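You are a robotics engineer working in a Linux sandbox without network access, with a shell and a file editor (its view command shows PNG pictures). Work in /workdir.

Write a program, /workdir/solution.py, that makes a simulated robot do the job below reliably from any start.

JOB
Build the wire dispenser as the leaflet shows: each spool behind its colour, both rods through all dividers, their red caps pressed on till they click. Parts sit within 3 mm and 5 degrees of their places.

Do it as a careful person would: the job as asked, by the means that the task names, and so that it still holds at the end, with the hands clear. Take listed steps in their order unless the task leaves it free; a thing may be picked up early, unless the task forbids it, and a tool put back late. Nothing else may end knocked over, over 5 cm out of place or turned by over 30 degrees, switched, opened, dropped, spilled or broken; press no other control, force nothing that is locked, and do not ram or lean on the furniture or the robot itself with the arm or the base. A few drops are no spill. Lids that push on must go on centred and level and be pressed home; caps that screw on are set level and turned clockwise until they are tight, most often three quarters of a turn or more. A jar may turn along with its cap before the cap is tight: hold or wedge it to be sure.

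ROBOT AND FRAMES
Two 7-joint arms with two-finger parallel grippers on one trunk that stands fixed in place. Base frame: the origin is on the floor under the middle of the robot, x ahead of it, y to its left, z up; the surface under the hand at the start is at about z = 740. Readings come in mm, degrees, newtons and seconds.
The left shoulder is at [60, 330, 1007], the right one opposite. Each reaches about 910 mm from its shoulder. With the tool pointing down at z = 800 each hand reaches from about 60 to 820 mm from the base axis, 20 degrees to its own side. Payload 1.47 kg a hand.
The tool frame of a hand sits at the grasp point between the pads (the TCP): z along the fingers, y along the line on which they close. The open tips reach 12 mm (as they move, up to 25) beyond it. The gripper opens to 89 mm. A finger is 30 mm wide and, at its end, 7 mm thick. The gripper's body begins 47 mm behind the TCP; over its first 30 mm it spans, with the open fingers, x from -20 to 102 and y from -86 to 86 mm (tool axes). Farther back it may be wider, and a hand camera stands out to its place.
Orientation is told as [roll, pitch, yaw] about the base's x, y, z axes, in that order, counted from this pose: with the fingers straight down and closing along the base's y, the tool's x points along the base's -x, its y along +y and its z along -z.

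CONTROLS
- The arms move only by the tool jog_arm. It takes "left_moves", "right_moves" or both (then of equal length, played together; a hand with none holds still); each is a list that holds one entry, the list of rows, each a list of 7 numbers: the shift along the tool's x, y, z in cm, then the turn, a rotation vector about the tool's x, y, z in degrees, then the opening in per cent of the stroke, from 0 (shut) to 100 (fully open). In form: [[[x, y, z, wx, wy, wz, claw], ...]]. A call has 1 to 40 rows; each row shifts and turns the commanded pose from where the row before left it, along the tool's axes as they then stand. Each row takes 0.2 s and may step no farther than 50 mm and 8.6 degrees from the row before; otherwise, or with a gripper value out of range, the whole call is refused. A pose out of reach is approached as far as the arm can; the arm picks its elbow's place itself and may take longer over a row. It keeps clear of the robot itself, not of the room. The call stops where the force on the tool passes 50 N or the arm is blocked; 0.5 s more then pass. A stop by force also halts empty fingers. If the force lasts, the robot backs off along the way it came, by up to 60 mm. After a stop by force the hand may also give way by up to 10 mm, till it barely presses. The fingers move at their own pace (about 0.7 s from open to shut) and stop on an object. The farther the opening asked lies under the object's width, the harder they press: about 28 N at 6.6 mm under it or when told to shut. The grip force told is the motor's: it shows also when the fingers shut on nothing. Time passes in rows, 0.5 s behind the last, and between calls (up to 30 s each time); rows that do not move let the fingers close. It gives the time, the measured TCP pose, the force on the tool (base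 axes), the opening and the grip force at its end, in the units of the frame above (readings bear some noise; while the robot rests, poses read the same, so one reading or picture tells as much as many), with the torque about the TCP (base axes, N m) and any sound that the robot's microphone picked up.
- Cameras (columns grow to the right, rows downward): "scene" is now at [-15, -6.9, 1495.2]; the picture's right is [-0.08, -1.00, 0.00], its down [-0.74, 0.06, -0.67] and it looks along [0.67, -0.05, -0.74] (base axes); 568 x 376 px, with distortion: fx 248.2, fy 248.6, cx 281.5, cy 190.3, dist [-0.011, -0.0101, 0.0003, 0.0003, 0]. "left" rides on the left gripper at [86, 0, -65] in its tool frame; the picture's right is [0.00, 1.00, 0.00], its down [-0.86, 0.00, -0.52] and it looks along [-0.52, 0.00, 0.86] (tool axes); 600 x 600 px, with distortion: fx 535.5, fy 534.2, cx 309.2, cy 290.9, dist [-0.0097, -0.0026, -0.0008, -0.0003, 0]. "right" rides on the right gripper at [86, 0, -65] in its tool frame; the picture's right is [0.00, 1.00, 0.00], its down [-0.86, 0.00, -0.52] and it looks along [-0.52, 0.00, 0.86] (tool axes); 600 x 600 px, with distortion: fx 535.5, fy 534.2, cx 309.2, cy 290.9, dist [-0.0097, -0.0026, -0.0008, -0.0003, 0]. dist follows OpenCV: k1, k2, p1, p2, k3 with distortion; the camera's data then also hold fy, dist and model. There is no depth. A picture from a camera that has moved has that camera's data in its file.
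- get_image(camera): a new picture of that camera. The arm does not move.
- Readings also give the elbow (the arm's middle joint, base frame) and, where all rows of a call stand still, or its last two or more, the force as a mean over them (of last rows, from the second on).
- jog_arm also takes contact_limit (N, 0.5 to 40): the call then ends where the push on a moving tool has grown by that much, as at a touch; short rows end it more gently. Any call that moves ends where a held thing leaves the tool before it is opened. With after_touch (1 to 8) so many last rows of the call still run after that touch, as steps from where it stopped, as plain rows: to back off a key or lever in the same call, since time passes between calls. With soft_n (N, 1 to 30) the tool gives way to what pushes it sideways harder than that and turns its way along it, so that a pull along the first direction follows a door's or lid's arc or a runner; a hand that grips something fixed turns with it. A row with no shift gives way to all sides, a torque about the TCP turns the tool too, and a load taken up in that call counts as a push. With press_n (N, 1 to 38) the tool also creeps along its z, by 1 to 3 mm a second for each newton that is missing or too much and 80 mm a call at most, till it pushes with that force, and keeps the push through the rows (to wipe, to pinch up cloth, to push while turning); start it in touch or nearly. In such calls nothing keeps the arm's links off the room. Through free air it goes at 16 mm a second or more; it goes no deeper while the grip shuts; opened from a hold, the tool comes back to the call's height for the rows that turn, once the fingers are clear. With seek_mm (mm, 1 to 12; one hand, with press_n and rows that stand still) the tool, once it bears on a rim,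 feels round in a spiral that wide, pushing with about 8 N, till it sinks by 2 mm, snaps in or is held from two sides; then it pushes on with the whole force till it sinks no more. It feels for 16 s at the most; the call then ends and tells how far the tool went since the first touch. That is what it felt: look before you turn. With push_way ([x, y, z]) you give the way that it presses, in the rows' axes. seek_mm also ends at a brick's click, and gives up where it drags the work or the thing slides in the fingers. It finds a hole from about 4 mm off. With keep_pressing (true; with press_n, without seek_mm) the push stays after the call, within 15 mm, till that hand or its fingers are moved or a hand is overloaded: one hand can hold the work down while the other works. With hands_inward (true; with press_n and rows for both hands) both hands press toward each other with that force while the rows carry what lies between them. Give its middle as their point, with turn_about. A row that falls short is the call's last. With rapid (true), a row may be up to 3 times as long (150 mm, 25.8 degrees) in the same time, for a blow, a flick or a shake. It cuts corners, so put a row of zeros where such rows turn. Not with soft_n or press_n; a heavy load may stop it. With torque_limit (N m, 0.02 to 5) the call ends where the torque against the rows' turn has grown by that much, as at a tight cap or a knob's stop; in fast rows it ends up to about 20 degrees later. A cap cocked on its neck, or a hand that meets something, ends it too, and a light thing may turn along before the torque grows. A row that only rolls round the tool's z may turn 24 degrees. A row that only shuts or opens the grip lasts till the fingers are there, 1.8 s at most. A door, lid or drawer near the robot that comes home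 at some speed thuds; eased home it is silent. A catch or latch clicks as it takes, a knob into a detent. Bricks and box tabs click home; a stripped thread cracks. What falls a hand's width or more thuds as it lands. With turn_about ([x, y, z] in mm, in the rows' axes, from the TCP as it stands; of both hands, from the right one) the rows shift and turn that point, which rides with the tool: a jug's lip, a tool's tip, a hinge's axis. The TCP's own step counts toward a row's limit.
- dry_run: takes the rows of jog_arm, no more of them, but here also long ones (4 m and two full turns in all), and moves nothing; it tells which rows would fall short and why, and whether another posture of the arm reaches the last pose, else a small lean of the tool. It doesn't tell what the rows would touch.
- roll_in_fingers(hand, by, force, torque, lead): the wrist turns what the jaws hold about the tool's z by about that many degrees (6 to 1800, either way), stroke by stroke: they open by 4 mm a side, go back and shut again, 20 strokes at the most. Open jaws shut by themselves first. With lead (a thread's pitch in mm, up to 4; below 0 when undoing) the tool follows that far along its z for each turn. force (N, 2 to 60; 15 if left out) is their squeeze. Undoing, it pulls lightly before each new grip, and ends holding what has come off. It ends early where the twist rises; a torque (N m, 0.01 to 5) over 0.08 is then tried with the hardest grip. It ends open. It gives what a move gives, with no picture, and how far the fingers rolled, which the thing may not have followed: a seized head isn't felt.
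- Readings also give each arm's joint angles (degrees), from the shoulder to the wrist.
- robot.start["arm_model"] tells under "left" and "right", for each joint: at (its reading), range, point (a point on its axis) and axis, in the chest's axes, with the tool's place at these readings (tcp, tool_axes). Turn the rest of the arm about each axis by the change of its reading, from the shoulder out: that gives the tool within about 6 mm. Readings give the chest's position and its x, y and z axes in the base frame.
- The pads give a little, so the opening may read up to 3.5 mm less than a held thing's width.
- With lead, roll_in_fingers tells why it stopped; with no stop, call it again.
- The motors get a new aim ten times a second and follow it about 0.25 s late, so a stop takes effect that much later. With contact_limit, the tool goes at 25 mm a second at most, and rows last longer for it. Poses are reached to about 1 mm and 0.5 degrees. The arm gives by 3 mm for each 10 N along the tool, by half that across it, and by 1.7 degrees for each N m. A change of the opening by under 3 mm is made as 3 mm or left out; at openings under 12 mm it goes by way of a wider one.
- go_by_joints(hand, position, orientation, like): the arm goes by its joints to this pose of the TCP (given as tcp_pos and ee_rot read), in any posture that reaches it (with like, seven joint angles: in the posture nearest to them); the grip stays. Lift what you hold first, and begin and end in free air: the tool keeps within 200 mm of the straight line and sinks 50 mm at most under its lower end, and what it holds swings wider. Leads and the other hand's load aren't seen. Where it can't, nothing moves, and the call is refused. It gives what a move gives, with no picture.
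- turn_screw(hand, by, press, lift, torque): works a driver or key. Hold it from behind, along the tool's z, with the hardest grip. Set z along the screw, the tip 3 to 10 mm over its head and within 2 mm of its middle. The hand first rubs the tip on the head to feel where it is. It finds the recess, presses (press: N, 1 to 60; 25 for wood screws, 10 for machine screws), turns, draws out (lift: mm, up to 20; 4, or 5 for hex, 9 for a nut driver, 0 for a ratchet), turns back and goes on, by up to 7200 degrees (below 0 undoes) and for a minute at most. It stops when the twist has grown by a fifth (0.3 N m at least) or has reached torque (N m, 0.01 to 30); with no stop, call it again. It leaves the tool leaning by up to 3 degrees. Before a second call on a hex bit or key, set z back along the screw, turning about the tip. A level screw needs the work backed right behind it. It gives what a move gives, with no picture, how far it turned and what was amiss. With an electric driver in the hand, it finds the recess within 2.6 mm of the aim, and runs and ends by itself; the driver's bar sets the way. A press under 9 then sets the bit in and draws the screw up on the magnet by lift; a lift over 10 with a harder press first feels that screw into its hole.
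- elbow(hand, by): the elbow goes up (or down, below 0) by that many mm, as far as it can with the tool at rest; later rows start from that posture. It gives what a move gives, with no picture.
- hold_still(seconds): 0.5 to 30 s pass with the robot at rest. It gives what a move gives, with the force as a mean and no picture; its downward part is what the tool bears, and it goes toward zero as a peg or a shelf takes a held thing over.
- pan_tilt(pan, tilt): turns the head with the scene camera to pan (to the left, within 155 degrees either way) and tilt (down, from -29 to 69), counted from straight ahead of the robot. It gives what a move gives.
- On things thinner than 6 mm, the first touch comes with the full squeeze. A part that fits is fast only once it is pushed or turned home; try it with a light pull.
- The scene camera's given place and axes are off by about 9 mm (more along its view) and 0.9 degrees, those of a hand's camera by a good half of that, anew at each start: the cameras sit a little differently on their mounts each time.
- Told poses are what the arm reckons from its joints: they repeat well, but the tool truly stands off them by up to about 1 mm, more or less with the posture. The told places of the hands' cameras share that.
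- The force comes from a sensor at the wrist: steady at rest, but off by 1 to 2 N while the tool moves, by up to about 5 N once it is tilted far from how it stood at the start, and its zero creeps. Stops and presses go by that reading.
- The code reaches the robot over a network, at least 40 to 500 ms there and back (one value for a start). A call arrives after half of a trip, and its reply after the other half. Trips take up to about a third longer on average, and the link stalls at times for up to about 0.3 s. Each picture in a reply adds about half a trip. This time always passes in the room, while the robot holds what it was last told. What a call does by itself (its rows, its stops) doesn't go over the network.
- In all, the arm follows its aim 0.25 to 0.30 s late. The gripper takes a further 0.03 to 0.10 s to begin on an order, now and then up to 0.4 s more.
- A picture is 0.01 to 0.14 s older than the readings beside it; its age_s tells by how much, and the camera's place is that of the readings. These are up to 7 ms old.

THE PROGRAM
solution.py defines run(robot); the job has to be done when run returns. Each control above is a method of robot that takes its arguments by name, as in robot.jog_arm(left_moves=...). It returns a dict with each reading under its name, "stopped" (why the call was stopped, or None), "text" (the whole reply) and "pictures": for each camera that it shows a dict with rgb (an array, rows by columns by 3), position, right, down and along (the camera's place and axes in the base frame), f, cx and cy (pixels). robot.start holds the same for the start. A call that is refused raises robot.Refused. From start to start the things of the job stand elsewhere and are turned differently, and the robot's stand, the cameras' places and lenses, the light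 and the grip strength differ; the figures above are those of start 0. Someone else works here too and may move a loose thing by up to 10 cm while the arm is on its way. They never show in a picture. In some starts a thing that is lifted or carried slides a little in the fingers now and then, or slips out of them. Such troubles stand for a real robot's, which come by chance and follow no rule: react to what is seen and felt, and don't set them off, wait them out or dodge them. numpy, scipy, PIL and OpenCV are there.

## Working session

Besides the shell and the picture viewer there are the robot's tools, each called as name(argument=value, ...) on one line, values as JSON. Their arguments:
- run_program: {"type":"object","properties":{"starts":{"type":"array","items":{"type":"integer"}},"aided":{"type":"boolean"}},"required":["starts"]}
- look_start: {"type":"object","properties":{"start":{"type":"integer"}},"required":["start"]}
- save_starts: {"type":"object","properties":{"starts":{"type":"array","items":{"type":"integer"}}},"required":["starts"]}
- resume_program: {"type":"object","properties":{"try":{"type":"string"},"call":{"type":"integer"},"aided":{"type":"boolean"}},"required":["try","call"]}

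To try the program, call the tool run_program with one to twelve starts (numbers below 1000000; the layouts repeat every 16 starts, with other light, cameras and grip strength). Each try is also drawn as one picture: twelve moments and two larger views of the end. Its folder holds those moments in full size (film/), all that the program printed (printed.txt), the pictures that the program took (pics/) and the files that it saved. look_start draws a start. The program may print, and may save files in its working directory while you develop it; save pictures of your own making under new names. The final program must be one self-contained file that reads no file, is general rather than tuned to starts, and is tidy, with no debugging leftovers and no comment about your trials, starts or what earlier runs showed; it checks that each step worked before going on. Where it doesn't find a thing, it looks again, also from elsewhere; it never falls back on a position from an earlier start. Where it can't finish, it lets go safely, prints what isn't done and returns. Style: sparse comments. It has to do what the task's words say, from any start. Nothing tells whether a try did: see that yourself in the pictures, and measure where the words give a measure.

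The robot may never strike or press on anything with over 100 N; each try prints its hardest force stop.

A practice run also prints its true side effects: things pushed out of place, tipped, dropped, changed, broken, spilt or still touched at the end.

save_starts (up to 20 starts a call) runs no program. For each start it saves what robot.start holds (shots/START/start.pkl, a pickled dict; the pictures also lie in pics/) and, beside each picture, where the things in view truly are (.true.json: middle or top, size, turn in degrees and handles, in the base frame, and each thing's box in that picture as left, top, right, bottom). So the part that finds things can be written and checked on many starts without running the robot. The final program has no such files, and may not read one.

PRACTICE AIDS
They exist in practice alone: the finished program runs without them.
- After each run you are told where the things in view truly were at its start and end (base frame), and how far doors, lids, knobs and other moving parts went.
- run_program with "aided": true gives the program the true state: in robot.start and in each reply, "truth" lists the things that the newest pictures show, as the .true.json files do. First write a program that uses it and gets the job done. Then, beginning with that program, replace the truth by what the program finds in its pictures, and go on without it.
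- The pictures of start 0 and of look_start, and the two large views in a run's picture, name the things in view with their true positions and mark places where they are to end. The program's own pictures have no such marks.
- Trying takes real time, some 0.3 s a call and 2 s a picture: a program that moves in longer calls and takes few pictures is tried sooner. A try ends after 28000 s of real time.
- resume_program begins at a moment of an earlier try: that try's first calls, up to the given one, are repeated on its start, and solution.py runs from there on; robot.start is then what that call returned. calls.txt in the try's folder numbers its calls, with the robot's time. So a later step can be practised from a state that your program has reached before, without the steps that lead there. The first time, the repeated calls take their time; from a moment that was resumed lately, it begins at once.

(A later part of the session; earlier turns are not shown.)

```bash
cd /workdir && cat src/50_arm.py src/60_bench.py
```

```text
# ---------------------------------------------------------------- arms

class Chain:
    """An arm's kinematics. The robot follows a path with the least joint motion, and so does this."""

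    def __init__(self, model, chest):
        self.zero, self.range = np.array(model['at']), np.array(model['range'])
        self.points, self.axes = apply(chest, model['point']), unit(np.array(model['axis'])) @ chest[:3, :3].T
        self.home = chest @ frame(model['tcp'], np.array(model['tool_axes']).T)

    def forward(self, joints):
        turns = Rotation.from_rotvec(self.axes * (joints - self.zero)[:, None], degrees=True).as_matrix()
        T, points, axes = np.eye(4), [], []
        for point, axis, R in zip(self.points, self.axes, turns):
            points.append(apply(T, point))
            axes.append(T[:3, :3] @ axis)
            T = T @ frame(point - R @ point, R)
        pose = T @ self.home
        jacobian = np.vstack([np.radians(np.cross(axes, pose[:3, 3] - points)).T, np.transpose(axes)])
        return pose, points[3], jacobian

    def toward(self, joints, goal):
        for _ in range(3):
            pose, _, jacobian = self.forward(joints)
            error = np.r_[goal[:3, 3] - pose[:3, 3], offset(goal @ inv(pose))[3:]]
            joints = joints + np.clip(np.linalg.pinv(jacobian) @ error, -25, 25)
        return joints

    def swivel(self, joints, way):
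        """Postures with the same tool pose, in small steps of the elbow one way round."""
        pose, last, out = self.forward(joints)[0], None, []
        for _ in range(12):
            spare = np.linalg.svd(self.forward(joints)[2])[2][-1]
            last = spare * (way if last is None else np.sign(spare @ last))
            joints = self.toward(joints + 12 * last, pose)
            out.append(joints)
        return out


class Arm:
    def __init__(self, rig, name):
        self.rig, self.name = rig, name
        self.side = 1 if name == 'left' else -1
        self.chain = Chain(rig.last['arm_model'][name], frame(rig.last['chest position'], np.transpose(rig.last['chest axes'])))
        self.claw = 0.0 if self.read('grip_force') > 10 else min(self.opening, STROKE)
        self.mount, self.gains = np.eye(4), np.ones(3)
        self.shape = self.held = self.width = None
        self.take_aim(self.pose)

    def read(self, what):
        return self.rig.last[f'{self.name}_{what}']

    @property
    def pose(self):
        R = Rotation.from_euler('xyz', self.read('ee_rot'), degrees=True).as_matrix()
        return frame(self.read('tcp_pos'), R) @ DOWN

    @property
    def joints(self):
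        return np.array(self.read('joint angles'), float)

    @property
    def opening(self):
        return self.read('opening')

    @property
    def force(self):
        return np.array(self.read('ft_force'), float)

    @property
    def flipped(self):
        return self.joints[5] < 0 or abs(self.joints[4]) > 100

    @property
    def load(self):
        return self.pose @ self.held

    def take_aim(self, pose):
        # The yaw is kept unwrapped, on the side of the wrist's end stop where the wrist now is.
        twist, bend, roll = self.joints[4:]
        guess = self.easy_yaw(pose) + self.side * (roll + twist * np.cos(np.radians(bend)))
        self.aim, self.yaw = pose, guess + wrap(heading(pose @ DOWN) - guess)

    def easy_yaw(self, pose):
        """The yaw that leaves the wrist half way between its stops."""
        x, y, _ = apply(pose, (0, 0, -HAND_L)) - self.chain.points[0]
        return 180 + np.degrees(np.arctan2(y, max(x, 100)))

    def reaches(self, pose, slack=0.0):
        """Whether the arm gets there with its wrist bent down; a straight wrist may flip over."""
        axis = pose[:3, 2]
        way = pose[:3, 3] - HAND_L * axis - self.chain.points[0]
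        wrist = way - WRIST_L * unit(way - axis * (way @ axis))
        span = np.linalg.norm(wrist)
        if not 150 < span < 636 - slack:
            return False
        dip = 0.23 - np.arcsin(wrist[2] / span) + np.arccos((span ** 2 + FOREARM_L ** 2 - UPPER_ARM_L ** 2) / (2 * span * FOREARM_L))
        return -np.sin(dip) * (axis @ unit(wrist * (1, 1, 0))) - np.cos(dip) * axis[2] > 0.15 + slack / 80

    def path(self, goals, step):
        """Poses along straight legs through the goals, and the yaw at the end."""
        poses, yaw0 = [self.aim], self.yaw
        for goal in goals:
            start, yaw1 = poses[-1], yaw0 + wrap(heading(goal @ DOWN) - yaw0)
            if abs(yaw1 - yaw0) > 30:
                yaw1 = self.easy_yaw(goal) + wrap(yaw1 - self.easy_yaw(goal))
            tilt0, tilt1 = (offset(turn(z=-yaw) @ T @ DOWN)[3:] for yaw, T in ((yaw0, start), (yaw1, goal)))
            angle = np.hypot(yaw1 - yaw0, np.linalg.norm(tilt1 - tilt0))
            count = int(max(apart(start, goal) / step, angle / min(8.0, max(2.0, step / 5.2)))) + 1
            poses += [shift(*(start[:3, 3] * (1 - t) + goal[:3, 3] * t)) @ turn(z=yaw0 * (1 - t) + yaw1 * t)
                      @ turn(*(tilt0 * (1 - t) + tilt1 * t)) @ DOWN for t in np.arange(1, count + 1) / count]
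            yaw0 = yaw1
        return poses, yaw0

    def rows(self, path):
        moves = [offset(inv(a) @ b) for a, b in zip(path, path[1:])]
        return [[*map(float, m[:3] / 10), *map(float, m[3:]), float(self.claw / STROKE * 100)] for m in moves]

    def move(self, *goals, opening=None, step=42.0, touch=None, rest=2):
        """Straight legs through the goals. Returns whether the hand got there without a stop."""
        if opening is not None:
            self.claw = opening
        path, self.yaw = self.path(goals, step)
        path += path[-1:] * rest
        rows, limit = self.rows(path), {'contact_limit': touch} if touch else {}
        for first in range(0, len(rows), 40):
            reply = self.rig.call('jog_arm', **{f'{self.name}_moves': [rows[first:first + 40]]}, **limit)
            stopped = reply['stopped'] or 'out of reach' in reply['text']
            if stopped:
                self.resume(path[first:first + 41], "row's line" in reply['text'])
            self.rig.check_grips()
            if stopped:
                return False
        self.aim = path[-1]
        if goals and np.linalg.norm(self.force) < 3.5:
            if apart(self.aim, self.pose) > 3:
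                self.move(rest=4)
            if apart(self.aim, self.pose) > 3:
                log('  SHORT', offset(inv(self.aim) @ self.pose)) #dbg
                self.take_aim(self.pose)
                return False
            self.aim = self.aim @ nudge(0.25 * bool(rest) * offset(inv(self.aim) @ self.pose))
        return True

    def resume(self, path, on_line):
        here = self.pose
        nearest = min(range(1, len(path)), key=lambda i: apart(path[i], here) + apart(path[i - 1], here)
                      - apart(path[i], path[i - 1]) + np.linalg.norm(offset(inv(path[i]) @ here)[3:]))
        a, b = path[nearest - 1], path[nearest]
        if on_line and apart(a, b) > 0.01:
            way = unit(b[:3, 3] - a[:3, 3])
            here = frame(a[:3, 3] + way * (way @ (here[:3, 3] - a[:3, 3])), b[:3, :3])
        self.take_aim(here)

    def go(self, *goals, **options):
        if self.move(*goals, **options):
            return
        if self.rig.last['stopped'] or apart(self.aim, goals[-1]) > 8 or not self.move(goals[-1], **options):
            raise Trouble(f'the {self.name} hand did not get where it was sent')

    def push(self, goal, step, limit):
        """Moves on unless a lasting force over limit is met. A stop may be a mere bump, so it is felt through."""
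        way, free = unit(goal[:3, 3] - self.aim[:3, 3]), self.force
        for _ in range(6):
            if self.move(goal, step=step, touch=limit):
                return True
            for _ in range(5):
                force, left = self.force - free, (goal[:3, 3] - self.aim[:3, 3]) @ way
                log('    feel', force.round(1), round(left, 1)) #dbg
                if -force @ way > limit or left < 0.3:
                    return -force @ way <= limit
                aside = np.clip(0.2 * (force - way * (force @ way)), -0.6, 0.6)
                goal = shift(*aside) @ goal
                self.move(shift(*(min(left, 1.2) * way + aside)) @ self.aim, rest=3)
            if (free - self.force) @ way > limit:
                break
        return False

    def grip(self, opening):
        self.move(opening=opening, rest=3)

    def strain(self, joints, path):
        """How far the elbow would stray, or a joint near its stop, along this path; below 0 is fine."""
        worst = -np.inf
        for pose in path:
            joints = self.chain.toward(joints, pose)
            room = np.minimum(joints - self.chain.range[:, 0], self.chain.range[:, 1] - joints)
            worst = max(worst, self.side * self.chain.forward(joints)[1][1] - ELBOW_OUT[self.name],
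                        abs(joints[2]) - 45, -joints[1] - 50, abs(joints[4]) - 80, 4 * (8 - min(room.min(), joints[5])))
        return worst

    def mind_elbow(self, path):
        """Swings the elbow first, if this path would carry it toward the wall or a joint's stop."""
        now = self.strain(self.joints, path)
        if now <= 0:
            return
        swings = [postures[:n + 1] for postures in (self.chain.swivel(self.joints, way) for way in (1, -1))
                  for n in range(len(postures))]
        best, swing = min(((self.strain(s[-1], path) + len(s), s) for s in swings), key=lambda s: s[0])
        log('  elbow', self.name, round(now), '->', round(best), len(swing), swing[-1].round()) #dbg
        if best > now - 3:
            return
        with contextlib.suppress(Trouble):
            for like in swing[::-3][::-1]:
                self.by_joints(self.aim, like)
        self.take_aim(self.pose)

    def by_joints(self, goal, like):
        angles = Rotation.from_matrix((goal @ DOWN)[:3, :3]).as_euler('xyz', degrees=True)
        self.rig.call('go_by_joints', hand=self.name, position=goal[:3, 3].tolist(), orientation=angles.tolist(),
                      like=[float(angle) for angle in like])
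        self.aim = goal

    def travel(self, goal, clear_z=0.0, opening=None):
        """Up to clear_z, across, and down to the goal."""
        up, over = self.aim.copy(), goal.copy()
        up[2, 3], over[2, 3] = max(up[2, 3], clear_z), max(over[2, 3], clear_z)
        if apart(up, self.aim) > 1:
            self.go(up, rest=0)
        across = self.path([over], 40)[0][1:]
        legs = [across[first:first + 7] for first in range(0, len(across), 7)]
        if apart(over, goal) > 1:
            legs[-1].append(goal)
        for leg in legs:
            self.mind_elbow(leg)
            self.go(*leg, opening=opening, rest=2 * (leg is legs[-1]))

    def look(self):
        picture = self.rig.robot.get_image(camera=self.name)['pictures'][self.name]
        solids = [s for arm in self.rig.arms for s in hand_solid(arm.pose, arm.opening)]
        return View(picture, self.mount, self.gains, solids)

    def viewpoint(self, target, distance, yaw=180.0, slant=0.0, roll=0.0):
        """A tool pose whose camera looks at target; slant 0 is straight down, more looks past the fingers."""
        eye = np.array([86.0, 0, -65]) + distance * np.array([-0.517, 0, 0.856])
        way = unit((np.asarray(target) - self.chain.points[0]) * (1, 1, 0))
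        for swing in sorted(range(-44, 45, 4), key=abs):
            R = turn(*(swing * np.cross(way, (0, 0, 1)))) @ turn(z=yaw) @ turn(x=roll) @ tool(0, 31 - slant)
            pose = shift(*(np.asarray(target) - R[:3, :3] @ eye)) @ R
            if self.reaches(pose, 10):
                return pose
        raise OutOfReach(f'the {self.name} hand cannot reach a place to look from')


class Rig:
    def __init__(self, robot):
        self.robot, self.last, self.clicks = robot, robot.start, 0
        self.arms = [Arm(self, 'left'), Arm(self, 'right')]

    def call(self, name, **arguments):
        try:
            self.last = getattr(self.robot, name)(**arguments)
        except self.robot.Refused as refusal:
            raise Trouble(f'{name} was refused') from refusal
        self.clicks += any(word in str(self.last.get('heard')) for word in ('click', 'snap'))
        return self.last

    def check_grips(self):
        for arm in self.arms:
            if arm.shape and arm.opening < arm.width - 2.5:
                raise Slipped(arm)

    def together(self, goals, step, rest=2):
        """Moves both hands in one call. Returns whether it ran without a stop."""
        count = int(max(apart(arm.aim, goal) for arm, goal in zip(self.arms, goals)) / step) + 1
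        moves = {}
        for arm, goal in zip(self.arms, goals):
            way = offset(inv(arm.aim) @ goal)
            path = [arm.aim @ nudge(way * min(n / count, 1)) for n in range(count + rest + 1)]
            moves[f'{arm.name}_moves'] = [arm.rows(path)]
        stopped = self.call('jog_arm', **moves)['stopped']
        for arm, goal in zip(self.arms, goals):
            arm.take_aim(arm.pose if stopped else goal)
        return not stopped


# ---------------------------------------------------------------- the bench: looking, picking, aligning

class Bench:
    def __init__(self, robot):
        self.rig = Rig(robot)
        self.left, self.right = self.rig.arms
        self.base = shift(600, 0, TABLE_Z + BASE_H)
        self.colours = None
        self.placed = {}
        self.sighted = {}
        self.dropped_at = None

    @property
    def table_z(self):
        return self.base[2, 3] - BASE_H

    @property
    def parts(self):
        return [(BASE, np.eye(4)), *self.placed.values()]

    def other(self, arm):
        return self.right if arm is self.left else self.left

    def clear_z(self, arm):
        """The height at which the hand and its load pass over everything."""
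        hang = arm.pose[2, 3] - arm.shape.lowest(arm.load) if arm.shape else 0
        return self.base[2, 3] + TOP + 25 + max(hang, 25)

    def park(self, arm):
        spot = shift(460, arm.side * np.clip(arm.side * self.base[1, 3] + 320, 260, 440), self.table_z + 280) @ tool(180, 15)
        if arm.flipped:
            arm.move(shift(z=max(0, spot[2, 3] - arm.aim[2, 3])) @ arm.aim)
            arm.by_joints(spot, (0, -20, 0, 135, 0, 50, 0))
            arm.take_aim(arm.pose)
        elif apart(arm.aim, spot) > 30:
            arm.travel(spot, self.clear_z(arm))

    def send(self, arm, goal, opening=None):
        """Travels there, with the other hand parked if it is in the way."""
        if arm.flipped:
            self.park(self.other(arm))
            self.park(arm)
        way = np.linspace(arm.aim[:2, 3], goal[:2, 3], 12)
        if np.linalg.norm(way - self.other(arm).aim[:2, 3], axis=1).min() < 290:
            self.park(self.other(arm))
        arm.travel(goal, self.clear_z(arm), opening)

    def look_at(self, arm, target, distance, yaw=180.0, slant=0.0, roll=0.0):
        self.send(arm, arm.viewpoint(target, distance, yaw, slant, roll), None if arm.shape else STROKE)
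        return arm.look()

    def wake(self):
        for arm in self.rig.arms:
            arm.travel(frame((460, 260 * arm.side, TABLE_Z + 280), arm.aim[:3, :3]), self.clear_z(arm))
        for arm in self.rig.arms:
            arm.travel(shift(*arm.aim[:3, 3]) @ tool(180, 15), opening=STROKE)

    def free_hand(self, y):
        arm = self.left if y > -30 else self.right
        return self.other(arm) if arm.shape else arm

    def spots(self, first):
        """Places from which the whole table shows, beginning with first."""
        grid = [(x, y) for x in (660, 430) for y in self.base[1, 3] + np.arange(-390, 391, 195)]
        return [(x, y, self.table_z + 20) for x, y in [first[:2], *sorted(grid, key=lambda s: np.hypot(*(s - first[:2])))]]

    def sweep(self, first):
        for spot in self.spots(first):
            with contextlib.suppress(OutOfReach):
                yield self.look_at(self.free_hand(spot[1]), spot, 400)

    def find_base(self):
        for view in self.sweep(self.base[:3, 3]):
            pose = base_in(view, self.base[2, 3], self.parts[1:])
            if pose is not None:
                self.base = level(shift(z=self.base[2, 3] - pose[2, 3]) @ pose)
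                log('base found', offset(self.base)) #dbg
                return
        raise Trouble('the base was not found')

    def calibrate(self, arm):
        """Finds how the camera really sits on the hand, from several views of the empty base."""
        views, poses = [], []
        for y, yaw, slant, roll, distance in ((0, 180, 0, 0, 270), (0, 180, 30, 0, 240), (25, 115, 12, 0, 270),
                                              (0, 180, 10, -22, 260), (-25, 245, 12, 0, 270), (-10, 265, 42, 0, 280)):
            view = self.look_at(arm, apply(self.base, (0, y * arm.side, 0)), distance, yaw * arm.side, slant,
                                roll * arm.side)
            pose = base_in(view, self.base[2, 3])
            if pose is not None:
                views.append(view)
                poses.append(pose)
        result = calibrate(views, poses) if len(views) >= 4 else None
        if result is None:
            raise BaseLost(f'the {arm.name} camera could not be checked against the base')
        arm.mount, self.base = result
        arm.gains = arm.gains * white_gains(views[0], self.base)
        log('mount', arm.name, len(views), offset(arm.mount), 'base', offset(self.base), arm.gains) #dbg

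    def register(self, view, solids=()):
        """Moves the view into the base's frame, by the assembly as it shows there."""
        spans, prior = [(4, 1.3), (4, 1.3), (0, 1), (0, 1), (0, 1), (1, 1)], (3, 3, 0.7, 0.15, 0.15, 1)
        pose, share = search(Group(self.parts, (BASE, DIVIDER)), [view], self.base, spans, prior, solids, 1)
        if share < 0.64:
            # The dividers may lean in their slots.
            plate, plate_share = search(Group(self.parts, (BASE,)), [view], self.base, spans, prior, solids, 1)
            log('   plate', offset(inv(self.base) @ plate), round(share, 2), round(plate_share, 2)) #dbg
            if plate_share > 0.8:
                pose, share = plate, plate_share
        log('   register', offset(inv(self.base) @ pose), round(share, 2)) #dbg
        if share < 0.5:
            raise BaseLost('the base is not where it was')
        self.base = level(shift(z=self.base[2, 3] - pose[2, 3]) @ pose)
        view.move_by(inv(pose))
        return view

    def station(self, arm, target, yaw, slant, distance=290.0):
        """A viewpoint given in the base's frame."""
        return arm.viewpoint(apply(self.base, target), distance, heading(self.base) + yaw, slant)

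    def in_assembly(self, point):
        x, y, _ = apply(inv(self.base), point)
        return abs(x) < 66 and abs(y) < 116

    def prepare(self):
        self.wake()
        for arm in (self.right, self.left):
            for _ in range(4):
                try:
                    if arm is self.right or _:
                        self.find_base()
                    self.calibrate(arm)
                    break
                except BaseLost:
                    continue
            else:
                raise Trouble('the cameras could not be checked against the base')
        self.colours = tag_colours(self.view_of(self.left, (0, 0, 0), 260, 180, 15), np.eye(4))
        log('colours', self.colours) #dbg

    def view_of(self, arm, target, distance, yaw, slant, roll=0.0, solids=()):
        """A view of the assembly, in the base's frame."""
        view = self.look_at(arm, apply(self.base, target), distance, heading(self.base) + yaw, slant, roll)
        return self.register(view, [(self.base @ pose, lo, hi) for pose, lo, hi in solids])

    def watch(self, watcher, station):
        goal = self.station(watcher, *station)
        if apart(watcher.aim, goal) > 12:
            watcher.travel(goal, self.clear_z(watcher), STROKE)
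        return watcher.look()

    def hold(self, arm, shape, pose, grasp, width):
        """Feels its way to the grasp, shuts, and checks the width of what the fingers met."""
        start, goal, opening = arm.aim, pose @ grasp, arm.claw
        if not arm.move(goal, step=2.5, touch=4):
            if apart(arm.pose, goal) > 3.5:
                arm.go(start, step=10)
                raise Trouble('the fingers met something on the way down')
            arm.go(arm.aim @ shift(z=-1.2))
        arm.grip(0.0)
        if not width - 4 < arm.opening < width + 2:
            arm.grip(opening)
            arm.go(start, step=10)
            raise Trouble('the fingers did not close on the part')
        arm.shape, arm.held, arm.width = shape, inv(arm.pose) @ pose, arm.opening

    def let_go(self, arm, back=45.0):
        self.dropped_at = apply(arm.load, arm.shape.middle)
        arm.shape = arm.held = None
        arm.grip(min(arm.width + 11, STROKE))
        arm.go(arm.aim @ shift(z=-back), step=12)

    def measure(self, arm, stations, spans, prior, own):
        """Finds how the part sits in the hand, relative to the base."""
        views = [self.watch(self.other(arm), station) for station in stations] + [arm.look() for _ in range(own)]
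        views = [self.register(view, arm.shape.solid(arm.load, 4)) for view in views]
        guess, solids = inv(self.base) @ arm.load, solids_of(self.parts)
        pose, share = search(arm.shape, views, guess, spans, prior, solids, 2)
        log('   held', offset(inv(guess) @ pose), 'at', offset(pose), [round(support(arm.shape, [v], pose, solids), 2) for v in views]) #dbg
        keep('measure', views, arm.shape, pose, self.parts) #dbg
        if share < 0.5:
            raise Trouble('the held part is not where it should be')
        arm.held = inv(arm.pose) @ self.base @ pose
```

```bash
cd /workdir && cat src/65_rescue.py
```

```text
# ---------------------------------------------------------------- parts that have fallen

# A way to take a fallen part: the grasp in the part's frame, and how the part is then set on the table.
Hold = collections.namedtuple('Hold', 'grasp width rest cost')


def divider_holds():
    upright, flat = np.eye(4), shift(z=4) @ turn(x=90) @ shift(z=-DIVIDER_H / 2)
    for yaw, lean, ahead in itertools.product((0, 90, 180, 270), (-20, -10, 0, 15, 30, 42), (-12, 0, 14)):
        width, stands = 84 if yaw % 180 else DIVIDER_H, yaw == 90 and lean < 0
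        tips = apply(turn(z=yaw), (-ahead, 0, 0.8 + 15 * abs(np.sin(np.radians(lean)))))
        yield Hold(inv(flat) @ pinch(tips, yaw, lean, width - 2), width, upright if stands else flat,
                   abs(lean) / 8 + (0 if stands else 12) + (ahead != 14 * stands))
    for lean, (x, z) in itertools.product(range(-15, 140, 15), ((0, -24), (0, -33), (-22, -31), (22, -31))):
        rest, cost = (upright, abs(lean) / 30) if lean < 80 else (shift(z=42) @ turn(y=90), 12)
        yield Hold(pinch(DIVIDER.middle, 180, lean, 8) @ shift(x, 0, z), 8, rest, cost + abs(x) / 15 + abs(z + 24) / 6)


def spool_holds():
    for lean, y in ((72, -3), (72, 2), (60, -2), (45, -2), (25, -2), (0, 0)):
        yield Hold(pinch((0, y, 0 if lean > 30 else -6), 90, lean, 50), 50, shift(z=25), 2 + (y > 0))
    for z in (11, 16):
        yield Hold(pinch((0, 0, z), 180, 0, 25), 25, shift(z=25), z / 10)


def rod_holds():
    for y, z, lean in itertools.product((85, 50, 25, 125), (-6, -3), (0, 15)):
        yield Hold(pinch((0, y, z), 270, lean, 6), 6, shift(z=8), abs(y - 85) / 30 + z / 3 + 2)


def cap_holds():
    for lean, point in ((65, (0, -1, 7)), (45, (0, -1, 3.5)), (25, (0, 0, -0.5)), (0, (0, 0, -4))):
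        yield Hold(pinch(point, 90, lean, 16), 16, shift(z=8), 0)


class Rescue:
    """Looks for a step's part however it lies, and sets it up on a free place if it cannot be taken there."""

    def __init__(self, step):
        self.step, self.bench, self.shape = step, step.bench, step.shape
        self.views, self.parts, self.failed = [], [], []

    def middle(self, pose):
        return apply(pose, self.shape.middle)

    def finds(self, spots):
        for spot in spots:
            self.views, self.parts = [], []
            with contextlib.suppress(OutOfReach):
                for pose in sorted(self.survey(spot, 380), key=self.handy):
                    pose = pose if self.handy(pose) else self.set_right(pose)
                    if pose is not None:
                        yield pose

    def remember(self, view):
        white = BASE.solid(self.bench.base, 3) + solids_of([(SPOOL, pose) for pose in self.parts if self.shape is SPOOL])
        classes = masks(view, white)
        self.views.append((view, np.float32(classes['table']), np.float32(classes['leaflet'])))

    def parts_in(self, views, spot, expected):
        bench, step, found = self.bench, self.step, []
        guesses = [*expected, *(f[0] for rise in (0, BASE_H) for f in step.detect(views[0], bench.table_z + rise))]
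        for view in views:
            guesses += tumbled(self.shape, view, step.pixels(view), step.attitudes, bench.table_z)
            loose = [*found, *(pose for pose in guesses if not step.is_placed(pose))]
            found = confirmed(self.shape, views, loose, solids_of(bench.parts[1:], bench.base), bench.table_z)
            found, guesses = [pose for pose in found if not step.is_placed(pose)], []
            if any(np.linalg.norm((self.middle(pose) - spot)[:2]) < 70 for pose in found):
                break
        return found

    def is_wanted(self, views, pose):
        inner = apply(pose, (self.shape.rows[:, 0] + self.shape.middle) / 2)
        return max(sample(np.float32(self.step.pixels(view)), view.project(inner)).mean() for view in views) > 0.5

    def survey(self, spot, distance, expected=()):
        """The wanted parts that lie loose around the spot, the nearest first."""
        arm = self.bench.free_hand(spot[1])
        views = [self.bench.look_at(arm, spot, distance, 180, slant, roll) for slant, roll in ((0, 0), (-12, 26), (-12, -26))]
        poses = self.parts_in(views, spot, expected)
        self.parts = poses + [old for old in self.parts if np.linalg.norm(self.middle(old) - spot) > 70
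                              and all(np.linalg.norm(self.middle(old) - self.middle(new)) > 15 for new in poses)]
        for view in views:
            self.remember(view)
        poses = [pose for pose in poses if self.shape is not SPOOL or self.is_wanted(views, pose)]
        log('  survey', [(self.middle(p).round(1).tolist(), round(off_vertical(p[:3, 1])), self.handy(p)) for p in poses]) #dbg
        for p in poses[:3]: keep('survey', views, self.shape, p, []) #dbg
        return sorted(poses, key=lambda pose: np.linalg.norm(self.middle(pose) - spot))

    def crowding(self, P, part):
        """A cost for putting something at the points P; endless where that is sure to hit a thing."""
        bench, height = self.bench, P[:, 2] - self.bench.table_z
        solids = solids_of(bench.parts, bench.base) + solids_of([(self.shape, p) for p in self.parts if p is not part])
        if height.min() < -1 or within(P, solids, -2).any():
            return np.inf
        # The leaflet leans back from where its foot shows on the table.
        foot, low = P - height[:, None] * (0.3, 0, 1), P[height < 16.5]
        cost, bare = min(6, within(P, solids, 7).sum() / 10), np.zeros(len(low), bool)
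        for view, table, leaflet in self.views:
            bare |= view.inside(view.project(low)) & (sample(table, view.project(low)) > 0.9)
        on_leaflet = [sum(view.inside(view.project(Q)) * (2 * sample(leaflet, view.project(Q)) - 1) for view, _, leaflet in self.views) > 0
                      for Q in (foot, foot + (12, 0, 0))]
        return np.inf if on_leaflet[0].any() else cost + 3 * on_leaflet[1].any() + min(20, 2 * np.sum(~bare))

    def handy(self, pose):
        """Whether the step can take the part as it lies."""
        step = self.step
        if not step.lies_well(pose) or self.bench.in_assembly(self.middle(pose)):
            return False
        try:
            goal = step.upright(pose) @ step.grasp_for(step.upright(pose))
        except OutOfReach:
            return False
        return self.crowding(apply(shift(z=4) @ goal, hand_points(step.width + 11)), pose) < np.inf

    def set_right(self, pose):
        """Takes the part and sets it down until it is handy. Returns its pose then, or None."""
        for _ in range(8):
            spot = self.middle(pose)
            pose = next(iter(self.survey(spot, 280, [pose])), None)
            if pose is None or np.linalg.norm(self.middle(pose) - spot) > 110:
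                return None
            if self.handy(pose):
                return pose
            cost, arm, pose, hold = min(self.options(pose), key=lambda o: o[0], default=(np.inf, None, None, None))
            if cost == np.inf:
                log('  no hold') #dbg
                return None
            log('  hold', round(cost, 1), arm.name, hold.width, hold.cost, offset(pose @ hold.grasp @ DOWN)) #dbg
            self.look_for_room(arm)
            if self.take(arm, pose, hold):
                pose = self.set_down(arm, hold.rest)
        return None

    def options(self, part):
        for pose, hold in itertools.product(self.step.twins(part), self.step.holds):
            goal = pose @ hold.grasp
            tilt = off_vertical(-goal[:3, 2])
            if tilt > 50 or any(np.linalg.norm(offset(inv(goal) @ other)) < 16 for other in self.failed):
                continue
            hand = hand_points(min(hold.width + 9, STROKE))
            cost = hold.cost + tilt / 12 + self.crowding(apply(goal, np.vstack([hand, hand[::7] - (0, 0, 45)])), part)
            for arm in self.bench.rig.arms:
                if arm.reaches(goal, 4) and arm.reaches(shift(z=120) @ goal, 4):
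                    twist = abs(wrap(heading(goal @ DOWN) - arm.easy_yaw(goal)))
                    across = max(0, -arm.side * goal[1, 3])
                    yield cost + twist / 90 + max(0, twist - 150) / 4 + across / 40, arm, pose, hold

    def take(self, arm, pose, hold):
        bench, goal = self.bench, pose @ hold.grasp
        try:
            bench.send(arm, shift(z=50) @ goal @ shift(z=-45), min(hold.width + 9, STROKE))
            if not arm.move(goal @ shift(z=-45), step=4, touch=4):
                raise Trouble('the hand met something on the way down')
            seen, share = fit(self.shape, [arm.look()], pose, (1.5, 1.5, 1.5, 0.5, 0.5, 0.5), (), (10, 6, 3, 2))
            log('  close', offset(inv(pose) @ seen), round(share, 2)) #dbg
            if share < 0.3:
                raise Trouble('the part is not where it was seen')
            if share > 0.55:
                pose = seen
                arm.go(pose @ hold.grasp @ shift(z=-40), step=4)
            bench.hold(arm, self.shape, pose, hold.grasp, hold.width)
            if not arm.move(shift(*self.step.way_out(pose)) @ arm.aim, step=4, touch=7):
                bench.let_go(arm)
                raise Trouble('the part is caught')
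            return True
        except Slipped:
            raise
        except Trouble as trouble: #dbg
            log('  !', trouble) #dbg
            self.failed.append(goal); arm.go(shift(z=50) @ arm.aim); return False #dbg
        except Trouble:
            self.failed.append(goal)
            arm.go(shift(z=50) @ arm.aim)
            return False

    def look_for_room(self, arm):
        self.remember(self.bench.look_at(arm, (self.bench.base[0, 3] - 170, self.bench.base[1, 3], self.bench.table_z), 420))

    def set_down(self, arm, rest):
        """Sets the held part on a bare place before the base, with the fingers pointing inward."""
        bench, grasp = self.bench, inv(arm.held)
        yaw = 180 - 90 * arm.side
        rest = turn(z=yaw - heading(rest @ grasp @ DOWN)) @ rest
        rest[:2, 3] -= self.middle(rest)[:2]
        outline = apply(rest, self.shape.rows[::5, 0])
        room = np.vstack([(outline + (x, y, 0)) * (1, 1, 0) + (0, 0, 2) for x in (-25, 25) for y in (-45, 0, 45)])
        P = np.vstack([room, apply(rest @ grasp, hand_points(arm.width)) + (0, 0, 3)])
        places = [shift(bench.base[0, 3] - x, bench.base[1, 3] + arm.side * y, bench.table_z)
                  for y in (30, -30, 90, -90, 150) for x in (155, 190, 225)]
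        pose = min(places, key=lambda place: self.crowding(apply(place, P), None)) @ rest
        goal = pose @ grasp
        log('  set down', offset(pose), self.crowding(apply(pose @ inv(rest), P), None)) #dbg
        above = shift(*goal[:2, 3], bench.table_z + 210) @ tool(yaw)
        bench.send(arm, above)
        arm.travel(shift(z=50) @ goal, above[2, 3])
        if arm.move(shift(z=8) @ goal, step=5, touch=3, rest=0):
            arm.move(shift(z=-12) @ goal, step=1.2, touch=2.5)
        log('  landed', offset(inv(pose) @ arm.load)) #dbg
        arm.go(shift(z=0.5) @ arm.aim)
        bench.let_go(arm, 55)
        arm.travel(above @ shift(x=-60), above[2, 3])
        return pose
```

```bash
cd /workdir && cat src/70_job.py
```

```text
# ---------------------------------------------------------------- the steps of the leaflet

JIGGLE = np.array([(0, 0), (0, 0), (1, 0), (-1, 0), (0, 1), (0, -1), (1, 1), (-1, -1), (1, -1), (-1, 1)])


def pusher(end, side):
    """Shut fingers whose edge touches this point of a rod's axis, from the left (1) or the right (-1)."""
    return pinch(np.add(end, (0, 15 * side, -8)), 180 + 90 * side, 0, 0)


def along_axis(pose):
    """The same round part, spun about its axis till its x lies level."""
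    return pose @ turn(y=np.degrees(np.arctan2(pose[2, 0], pose[2, 2])))


class Step:
    """One part on its way to its seat, which is given in the base's frame."""
    least_lean, roll, own_views, sure = 0, 0, 1, 0.55

    def __init__(self, bench, name, seat, hand):
        self.bench, self.name, self.seat = bench, name, seat
        self.arm = getattr(bench, hand)
        self.watcher = bench.other(self.arm)
        self.inspections = None

    # ---- how a part may lie

    def upright(self, pose):
        pose = level(along_axis(pose))
        return pose @ turn(z=180) if abs(wrap(heading(pose) - heading(self.bench.base))) > 90 else pose

    def lies_well(self, pose):
        return abs(off_vertical(pose[:3, 1]) - 90) < 5 and self.shape.lowest(pose) < self.bench.table_z + 16

    def twins(self, pose):
        """Poses in which the part looks the same."""
        return [along_axis(pose) @ turn(y=spin) @ turn(z=flip) for spin in range(0, 360, 15) for flip in (0, 180)]

    def way_out(self, pose):
        return 0, 0, 40

    def is_placed(self, pose):
        middle = apply(inv(self.bench.base) @ pose, self.shape.middle)
        return any(shape is self.shape and np.linalg.norm(apply(seat, shape.middle) - middle) < 12
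                   for shape, seat in self.bench.placed.values())

    # ---- fetching

    def wanted(self, found):
        return True

    def pixels(self, view):
        return colour_classes(view)[self.colour]

    def in_stock(self):
        """Parts of this kind: those sighted before, then whatever a sweep of the table shows."""
        bench = self.bench
        known = bench.sighted.setdefault(self.shape, [])
        views = bench.sweep(apply(bench.base, (*self.stock, 0)))
        while True:
            for found in sorted(known, key=lambda f: apart(f[0], bench.base)):
                if self.wanted(found):
                    known[:] = [other for other in known if other is not found]
                    yield found[0]
            view = next(views, None)
            if view is None:
                return
            known[:] = [f for f in self.detect(view, bench.table_z) if not bench.in_assembly(apply(f[0], self.shape.middle))]
            log('sighted', [(offset(f[0])[[0, 1, 2, 5]].round(1).tolist(), round(f[1], 2), *f[2:]) for f in known]) #dbg

    def candidates(self):
        bench = self.bench
        if bench.dropped_at is not None:
            bench.sighted.clear()
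            yield from Rescue(self).finds([(*bench.dropped_at[:2], bench.table_z + 20)])
        yield from self.in_stock()
        yield from Rescue(self).finds(bench.spots(apply(bench.base, (*self.stock, 0))))

    def grasp_for(self, pose):
        for lean in range(self.least_lean, 33, 2):
            grasp = pinch(self.point, self.yaw, lean, self.width)
            places = pose, self.bench.base @ self.seat
            if all(self.arm.reaches(shift(z=rise) @ at @ grasp, 4) for at in places for rise in (0, 100)):
                return grasp
        raise OutOfReach('the part is out of reach')

    def approach(self, pose):
        """Checks the part from above and again from the hover; returns its pose and those two views."""
        bench, arm = self.bench, self.arm
        at = pose @ self.grasp_for(pose)
        views = [bench.look_at(arm, apply(at, (0, 0, 25)), 230, heading(at @ DOWN), 8, self.roll)]
        pose, share = self.refit(views, pose, 8)
        log('  near', offset(pose), round(share, 2)) #dbg
        if share < 0.55 or not self.recognises(views[0], pose):
            raise Trouble('the part is not where it was seen')
        arm.travel(shift(z=45) @ pose @ self.grasp_for(pose), opening=self.width + 11)
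        views.append(arm.look())
        pose, _ = self.refit(views, pose, 3)
        shares = [support(self.shape, [view], pose, lower_part(pose) if self.shape is DIVIDER else []) for view in views]
        log('  hover', offset(pose), np.round(shares, 2)) #dbg
        keep('approach', views, self.shape, pose, []) #dbg
        if min(shares) < 0.4:
            raise Trouble('the part is not where it was seen')
        return level(pose), views

    def recognises(self, view, pose):
        return True

    def fetch(self):
        for pose in self.candidates():
            try:
                pose, _ = self.approach(self.upright(pose))
                grasp = self.grasp_for(pose)
                self.arm.go(shift(z=38) @ pose @ grasp, step=6, rest=0)
                self.bench.hold(self.arm, self.shape, pose, grasp, self.width)
            except Trouble as trouble: #dbg
                log('  !', trouble); continue #dbg
            except Trouble:
                continue
            self.arm.go(shift(z=18) @ self.arm.aim, step=6, rest=0)
            return
        raise Trouble('the part was not found')

    # ---- putting in

    def at(self, x=0.0, y=0.0, z=0.0, tilt=np.eye(4)):
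        """The tool pose that holds the part so far off its seat."""
        return self.bench.base @ self.seat @ shift(x, y, z) @ tilt @ inv(self.arm.held)

    def off_seat(self):
        return (inv(self.bench.base @ self.seat) @ self.arm.load)[:3, 3]

    def arrive(self):
        """Brings the part to its standoff, once the other hand has seen where the base is now."""
        bench, arm, above = self.bench, self.arm, self.at(*self.standoff)
        above[2, 3] = max(above[2, 3], bench.clear_z(arm))
        bench.send(arm, above)
        bench.register(bench.watch(self.watcher, self.stations[0]), self.shape.solid(arm.load, 4))
        arm.travel(self.at(*self.standoff))

    def withdraw(self):
        way = unit(np.array(self.standoff))
        if np.linalg.norm(np.cross(self.off_seat(), way)) < 10:
            self.arm.move(self.at(*self.standoff), step=3, touch=12)

    def measure(self):
        self.bench.measure(self.arm, self.stations, self.spans, self.prior, self.own_views)

    def seen_near_seat(self, target, angles, middle, spans, prior, shape=None):
        """The part's offset from its seat as seen from these (slant, roll), or None if it is not there."""
        bench, shape, swing = self.bench, shape or self.shape, 20 * (self.inspections % 3 - 1) * self.arm.side
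        views = [bench.view_of(self.arm, apply(self.seat, target), 220, 180 + swing, slant, roll, self.shape.solid(self.seat, 3))
                 for slant, roll in angles]
        pose, share = search(shape, views, self.seat @ shift(*middle), spans, prior, solids_of(bench.parts), 3)
        log('   seated', offset(inv(self.seat) @ pose), round(share, 2)) #dbg
        keep('seated', views, shape, pose, bench.parts) #dbg
        there = share > self.sure and any(self.recognises(view, pose) for view in views)
        return offset(inv(self.seat) @ pose) if there else None

    def advance(self):
        """Does what is due next. Returns whether the part has been seen in its seat."""
        if not self.arm.shape:
            if self.inspections is not None:
                self.inspections += 1
                off = self.inspect()
                if off is not None:
                    return self.seated(off) or self.mend(off)
            self.fetch()
        self.inspections = 0
        self.arrive()
        self.insert()
        return False

    def mend(self, off):
        """Looks once more; if the part still sits badly, takes it out again."""
        if self.inspections > 1:
            self.bench.sighted.clear()
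            if next(Rescue(self).finds([apply(self.bench.base @ self.seat, self.shape.middle)]), None) is None:
                raise Trouble('the part is stuck short of its seat')
        return False


class DividerStep(Step):
    shape, width, point, yaw, least_lean = DIVIDER, 8, (0, 0, DIVIDER_H - 17), 180, 10
    stock, standoff = (60, 290), (0, 0, SLOT_DEPTH + 24)
    detect, refit = staticmethod(upright_dividers), staticmethod(upright_divider)
    spans, prior = [(4, 2), (0, 1), (10, 2), (0, 1), (6, 2), (0, 1)], (4, 1.5, 4, 0.5, 4, 0.7)
    colour, attitudes, holds = 'plywood', attitudes(range(0, 90, 17), 17, np.arange(0, 360, 7.5)), list(divider_holds())

    def __init__(self, bench, slot):
        super().__init__(bench, f'divider {slot + 1}', shift(0, SLOTS[slot], -SLOT_DEPTH), 'left')
        self.stations = [((0, SLOTS[slot], 35), 90, 54, 300)]

    def lies_well(self, pose):
        return off_vertical(pose[:3, 2]) < 6 and super().lies_well(pose)

    def twins(self, pose):
        return [pose, pose @ turn(z=180)]

    def insert(self):
        arm = self.arm
        self.measure()
        for dx, dy in 0.7 * JIGGLE:
            arm.go(self.at(z=SLOT_DEPTH + 6), step=8)
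            self.measure()
            arm.go(self.at(dx, dy, SLOT_DEPTH + 2.5), step=1.5)
            log('   entry', self.off_seat()) #dbg
            if arm.push(self.at(dx, dy, SLOT_DEPTH - 5), 1.2, 7):
                arm.push(self.at(z=-1), 1.5, 5)
            log('   ended', self.off_seat()) #dbg
            if self.off_seat()[2] < 3:
                return self.bench.let_go(arm)
        raise Trouble('the divider does not go into its slot')

    def inspect(self):
        return self.seen_near_seat((0, 0, 60), ((25, -5), (0, 28)), (0, 0, 6),
                                   [(0, 1), (1, 1), (8, 2), (2, 2), (0, 1), (0, 1)], (1, 1, 5, 2, 2, 0.5))

    def seated(self, off):
        return np.linalg.norm(off[:3]) < 2.8 and np.linalg.norm(off[3:]) < 4.5


class SpoolStep(Step):
    shape, width, point, yaw, least_lean, sure = SPOOL, 25, (0, 0, 16), 180, 6, 0.72
    stock, standoff = (60, -290), (0, 0, TOP + 42 - AXLE_Z)
    detect, refit = staticmethod(rolling_spools), staticmethod(rolling_spool)
    spans, prior = [(6, 2), (0, 1), (8, 2), (0, 1), (0, 1), (0, 1)], (4, 1.5, 4, 0.5, 0.01, 0.7)
    attitudes, holds = attitudes(range(0, 91, 15), 15), list(spool_holds())

    def __init__(self, bench, bay):
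        self.colour = bench.colours[bay]
        super().__init__(bench, f'the {self.colour} spool', shift(0, BAYS[bay], AXLE_Z), 'right')
        self.stations = [((0, BAYS[bay], 70), 270, 54, 300)]

    def wanted(self, found):
        return found[2] == self.colour

    def pixels(self, view):
        return (cv2.dilate(np.uint8(super().pixels(view)), np.ones((17, 17))) > 0) & ~colour_classes(view)['table'] | super().pixels(view)

    def recognises(self, view, pose):
        return wire_colour(view, pose) == self.colour

    def widen_bay(self, dy):
        """The spool next door may hold the left divider aslant. The left flange dips in first and pushes it back."""
        def foot_at(y, z, tilt):
            return self.at(0, y, TOP - AXLE_Z + z, turn(x=-tilt) @ shift(0, -12.5, 25))

        self.watcher.go(self.watcher.aim @ shift(z=-60))
        self.arm.go(foot_at(8, 3, 14), step=3)
        log('   tipped', self.off_seat()) #dbg
        if self.arm.push(foot_at(8, -5, 14), 1.2, 3):
            self.arm.push(foot_at(13.2 + dy, -5, 14), 1.2, 3)
            self.arm.move(foot_at(13.2 + dy, -5, 0), step=1.5, touch=4)

    def insert(self):
        arm, bench, rim = self.arm, self.bench, TOP + 25 - AXLE_Z
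        self.measure()
        for dy, tipped in ((0, False), (0, True), (1, True), (-1, False), (0, True), (2, True)):
            arm.go(self.at(z=rim + 4), step=8)
            self.measure()
            start = self.at(z=rim)
            if tipped:
                self.widen_bay(dy)
            else:
                arm.go(self.at(0, dy, rim), step=1.5)
            log('   entry', self.off_seat()) #dbg
            # The fingers are wider than the bay: they stop just over the dividers, and the notches do the rest.
            tips = apply(start, [(x, 0, tip_reach(25)) for x in (-15, 15)])[:, 2].min()
            end = shift(z=bench.base[2, 3] + TOP + 1.0 - tips) @ start
            if arm.push(shift(z=-14) @ start, 1.2, 3):
                arm.move(end, step=2.5, touch=3)
            log('   ended', self.off_seat()) #dbg
            if arm.pose[2, 3] - end[2, 3] < 4:
                return bench.let_go(arm)
        raise Trouble('the spool does not go into its notches')

    def inspect(self):
        return self.seen_near_seat((0, 0, 10), ((38, 0), (0, 0)), (0, 0, 14),
                                   [(0, 1), (1, 1), (16, 2), (0, 1), (0, 1), (0, 1)], (0.5, 1, 8, 1.5, 0.01, 1))

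    def seated(self, off):
        return off[2] < 2.8


class RodStep(Step):
    shape, width, point, yaw, roll, own_views = ROD, 6, (0, 70, -7), 90, -25, 0
    stock, standoff = (-70, -290), (0, -30 - SHAFT, 0)
    detect, refit = staticmethod(lying_rods), staticmethod(lying_rod)
    spans, prior = [(1, 1), (0, 1), (7, 1), (3, 0.75), (0, 1), (0, 1)], (2, 0.2, 4, 3, 0.01, 0.7)
    colour, attitudes, holds = 'black', [], list(rod_holds())

    def __init__(self, bench, x):
        super().__init__(bench, f"the {'rear' if x > 0 else 'front'} rod", shift(x, -OUTER - END_PLAY, HOLE_Z - 0.4), 'right')
        self.stations = [((x, -OUTER - 35, HOLE_Z), yaw, 45, 280) for yaw in (240, 305)]
        self.bias, self.left_out = 0.0, None

    def upright(self, pose):
        return level(along_axis(pose))

    def lies_well(self, pose):
        return abs(off_vertical(pose[:3, 1]) - 90) < 2.5 and not self.bench.in_assembly(apply(pose, (0, SHAFT, 0)))

    def twins(self, pose):
        return [along_axis(pose) @ turn(y=spin) for spin in (-30, -15, 0, 15, 30)]

    def way_out(self, pose):
        _, y, z = tip = apply(inv(self.bench.base) @ pose, (0, SHAFT, 0))
        threaded = abs(z - HOLE_Z) < 12 and y > -OUTER and abs(tip[0] - self.seat[0, 3]) < 8
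        return -(y + OUTER + 15) * pose[:3, 1] if threaded else super().way_out(pose)

    def measure(self):
        """How far the rod sticks out shows best by its head, which lies right under the hand's own camera."""
        arm, view = self.arm, self.arm.look()
        pose, share = search(ROD_SHOULDER, [view], arm.load, [(1, 0.5), (14, 0.5), (6, 2), (0, 1), (0, 1), (0, 1)],
                             (1, 4, 3, 1, 0.01, 1), keep=2)
        log('   head', offset(inv(arm.load) @ pose), round(share, 2)) #dbg
        keep('head', [view], ROD_SHOULDER, pose, []) #dbg
        if share > 0.55:
            arm.held = arm.held @ shift(y=offset(inv(arm.load) @ pose)[1])
        super().measure()

    def insert(self):
        arm, bench = self.arm, self.bench
        for dx, dz in 1.5 * JIGGLE:
            arm.go(self.at(y=-16 - SHAFT), step=8)
            self.measure()
            self.stations.reverse()
            self.watcher.travel(bench.station(self.watcher, (0, 20, HOLE_Z), 270, 45))
            arm.go(self.at(y=-10 - SHAFT), self.at(dx, -3 - SHAFT, dz + 0.7), step=1.5)
            log('   entry', self.off_seat()) #dbg
            if arm.push(self.at(dx, 14 - SHAFT, dz + 0.7), 1.5, 3):
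                arm.push(self.at(0, 94 - SHAFT, 0.5), 2.5, 3)
            log('   ended', self.off_seat()) #dbg
            out = -self.off_seat()[1]
            if out < SHAFT - 84:
                bench.let_go(arm, 30)
                return self.push_home(out)
            arm.go(shift(*((SHAFT - out + 6) * -bench.base[:3, 1])) @ arm.aim, step=4, rest=0)
        raise Trouble('the rod does not go into its holes')

    def behind_head(self, out):
        return self.bench.base @ pusher(apply(self.seat, (0, -HEAD - self.bias - out, 0)), -1)

    def push_home(self, out):
        arm, start, along = self.arm, self.behind_head(out + 9), self.bench.base[:3, 1]
        arm.travel(shift(z=22) @ start, start[2, 3] + 35, 0.0)
        arm.go(start, step=4, touch=4)
        if arm.push(self.behind_head(5), 3, 3.5):
            arm.push(self.behind_head(0.5), 1.5, 3)
        self.left_out = (self.behind_head(0) - arm.pose)[:3, 3] @ along
        back = shift(*(-7 * along)) @ arm.aim
        arm.go(back, shift(z=45) @ back, step=10)

    def inspect(self):
        for out in (0, 50, 100):
            off = self.seen_near_seat((0, -10 - out, 0), ((10, 0),), (0, -20 - out, 0),
                                      [(1, 1), (26, 1), (0, 1), (0, 1), (0, 1), (0, 1)], (0.7, 5, 0.7, 0.2, 0.01, 0.2), ROD_HEAD)
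            if off is not None:
                return off
        return None

    def seated(self, off):
        if self.left_out is not None and abs(off[1] + self.left_out) < 3:
            self.bias += off[1] + self.left_out
        log('   bias', self.bias) #dbg
        self.left_out = None
        return abs(off[1]) < 2.8

    def mend(self, off):
        if off[1] < 0:
            self.push_home(-off[1])
            return False
        return True


class CapStep(Step):
    shape, width, point, yaw = CAP, 16, (0, 9, -3.5), 270
    stock, standoff = (-60, 270), (0, BORE + 14, 0)
    detect, refit = staticmethod(lying_caps), staticmethod(lying_cap)
    spans, prior = [(1, 1), (5, 1), (6, 1), (6, 3), (0, 1), (0, 1)], (1.5, 3, 3, 2, 0.01, 0.7)
    colour, attitudes, holds = 'red', attitudes(range(0, 91, 30), 25), list(cap_holds())

    def __init__(self, bench, rod):
        super().__init__(bench, f'the cap of {rod.name}', rod.seat @ shift(y=SHAFT - BORE + CAP_L / 2), 'left')
        self.rod, self.clicked = rod, False
        self.stations = [(apply(self.seat, (0, -8, 0)), 90, 45, 300)]

    def lies_well(self, pose):
        return abs(off_vertical(pose[:3, 1]) - 90) < 12

    def approach(self, pose):
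        view = self.bench.look_at(self.arm, pose[:3, 3], 190, 180, 5)
        near = [found[0] for found in lying_caps(view, self.bench.table_z) if apart(found[0], pose) < 20]
        if not near:
            raise Trouble('the cap is not where it was seen')
        pose, views = super().approach(self.upright(near[0]))
        if bore_shows(views[-1], pose):
            return super().approach(pose @ turn(z=180))
        return pose, views

    def insert(self):
        arm = self.arm
        self.measure()
        for dx, dz in 1.2 * JIGGLE:
            arm.go(self.at(y=BORE + 6), step=4)
            self.measure()
            self.back_rod()
            arm.go(self.at(dx, BORE + 3, dz), step=1.5)
            log('   entry', self.off_seat()) #dbg
            if arm.push(self.at(dx, BORE - 5, dz), 1.0, 3):
                arm.push(self.at(y=0), 1.0, 3)
            out = self.off_seat()[1]
            log('   ended', self.off_seat(), arm.force, self.watcher.force) #dbg
            if out < 4.5:
                self.bench.let_go(arm, 30)
                return self.press(out)
        raise Trouble('the cap does not go onto its rod')

    def back_rod(self):
        start = self.rod.behind_head(12)
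        self.watcher.travel(shift(z=22) @ start, start[2, 3] + 35, 0.0)
        self.watcher.go(start, step=4, touch=4)
        self.watcher.move(self.rod.behind_head(0), step=1.5, touch=3)

    def press(self, out):
        """One hand pushes the cap and the other the rod's head, so that the loose base bears nothing."""
        bench, rig, along = self.bench, self.bench.rig, self.bench.base[:3, 1]
        ends = [bench.base @ pusher(apply(self.seat, (0, CAP_L / 2 + out, 0)), 1), self.rod.behind_head(0)]
        start = shift(*(8 * along)) @ ends[0]
        self.arm.travel(shift(z=22) @ start, start[2, 3] + 30, 0.0)
        self.arm.go(start, step=4, touch=4)
        self.arm.move(ends[0], step=1.5, touch=3)
        clicks = rig.clicks
        for _ in range(30):
            force = max(abs(arm.force @ along) for arm in rig.arms)
            if rig.clicks > clicks or force > 45:
                break
            drift = (self.watcher.pose[:3, 3] - ends[1][:3, 3]) @ along
            goals = []
            for arm, end in zip(rig.arms, ends):
                error = offset(inv(end) @ arm.pose) * (0, 1, 1, 1, 1, 1)
                inward = arm.side * (2.5 if force < 38 else 1.2) + 0.6 * drift
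                goals.append(shift(*(-inward * along)) @ arm.aim @ nudge(-0.7 * error))
            moved = rig.together(goals, 1.5)
            log('   press', [a.force for a in rig.arms], [offset(inv(e) @ a.pose) for a, e in zip(rig.arms, ends)], rig.clicks - clicks) #dbg
            if not moved:
                break
        self.clicked |= rig.clicks > clicks
        clear = [shift(*(5 * arm.side * along)) @ end for arm, end in zip(rig.arms, ends)]
        rig.together(clear, 4)
        rig.together([shift(z=50) @ pose for pose in clear], 12)

    def inspect(self):
        return self.seen_near_seat((0, 0, 0), ((10, 0),), (0, 4, 0),
                                   [(1, 1), (9, 1), (0, 1), (0, 1), (0, 1), (0, 1)], (1, 5, 0.7, 1, 0.01, 1))

    def seated(self, off):
        return self.clicked and abs(off[1]) < 2.4

    def mend(self, off):
        self.back_rod()
        self.press(max(off[1], 0))
        return False


def steps_for(bench):
    rods = [RodStep(bench, x) for x in (HOLE_X, -HOLE_X)]
    return [*(DividerStep(bench, slot) for slot in range(len(SLOTS))), *(SpoolStep(bench, bay) for bay in range(len(BAYS))),
            *rods, *(CapStep(bench, rod) for rod in rods)]


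def put_away(step):
    """Sets down whatever a hand holds."""
    for arm in step.bench.rig.arms:
        if arm.shape:
            step.withdraw()
            rescue = Rescue(step)
            rescue.look_for_room(step.bench.other(arm))
            rescue.set_down(arm, shift(z=-step.shape.lowest(np.eye(4))))


def recover(step, trouble, times):
    bench = step.bench
    if isinstance(trouble, Slipped):
        bench.let_go(trouble.arm)
    elif isinstance(trouble, BaseLost):
        bench.find_base()
    elif times > 1 or step.watcher.shape:
        put_away(step)
    elif step.arm.shape:
        step.withdraw()


def carry_out(step):
    counts, trouble = collections.Counter(), None
    for _ in range(16):
        try:
            if trouble:
                recover(step, trouble, counts[str(trouble)])
            trouble = None
            if step.advance():
                return
        except Trouble as latest:
            log('  !!', repr(latest)) #dbg
            print('TROUBLE', step.name, latest) #dbg
            trouble = latest
            counts[str(trouble)] += 1
            if counts[str(trouble)] > (5 if isinstance(trouble, Slipped) else 2):
                break
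    raise trouble or Trouble('it does not come to sit right')


def run(robot):
    bench, step = Bench(robot), None
    if restore(bench): bench.prepare = lambda: None #dbg
    try:
        bench.prepare()
        for step in steps_for(bench):
            if step.name in bench.placed: continue #dbg
            snapshot(bench, step.name) #dbg
            carry_out(step)
            bench.placed[step.name], bench.dropped_at = (step.shape, step.seat), None
    except Trouble as trouble:
        missing = [s.name for s in steps_for(bench) if s.name not in bench.placed] if step else ['the whole dispenser']
        print(f"Not done: {', '.join(missing)} ({trouble}).")
        if step:
            with contextlib.suppress(Trouble):
                put_away(step)
    for arm in bench.rig.arms:
        with contextlib.suppress(Trouble):
            bench.park(arm)
```

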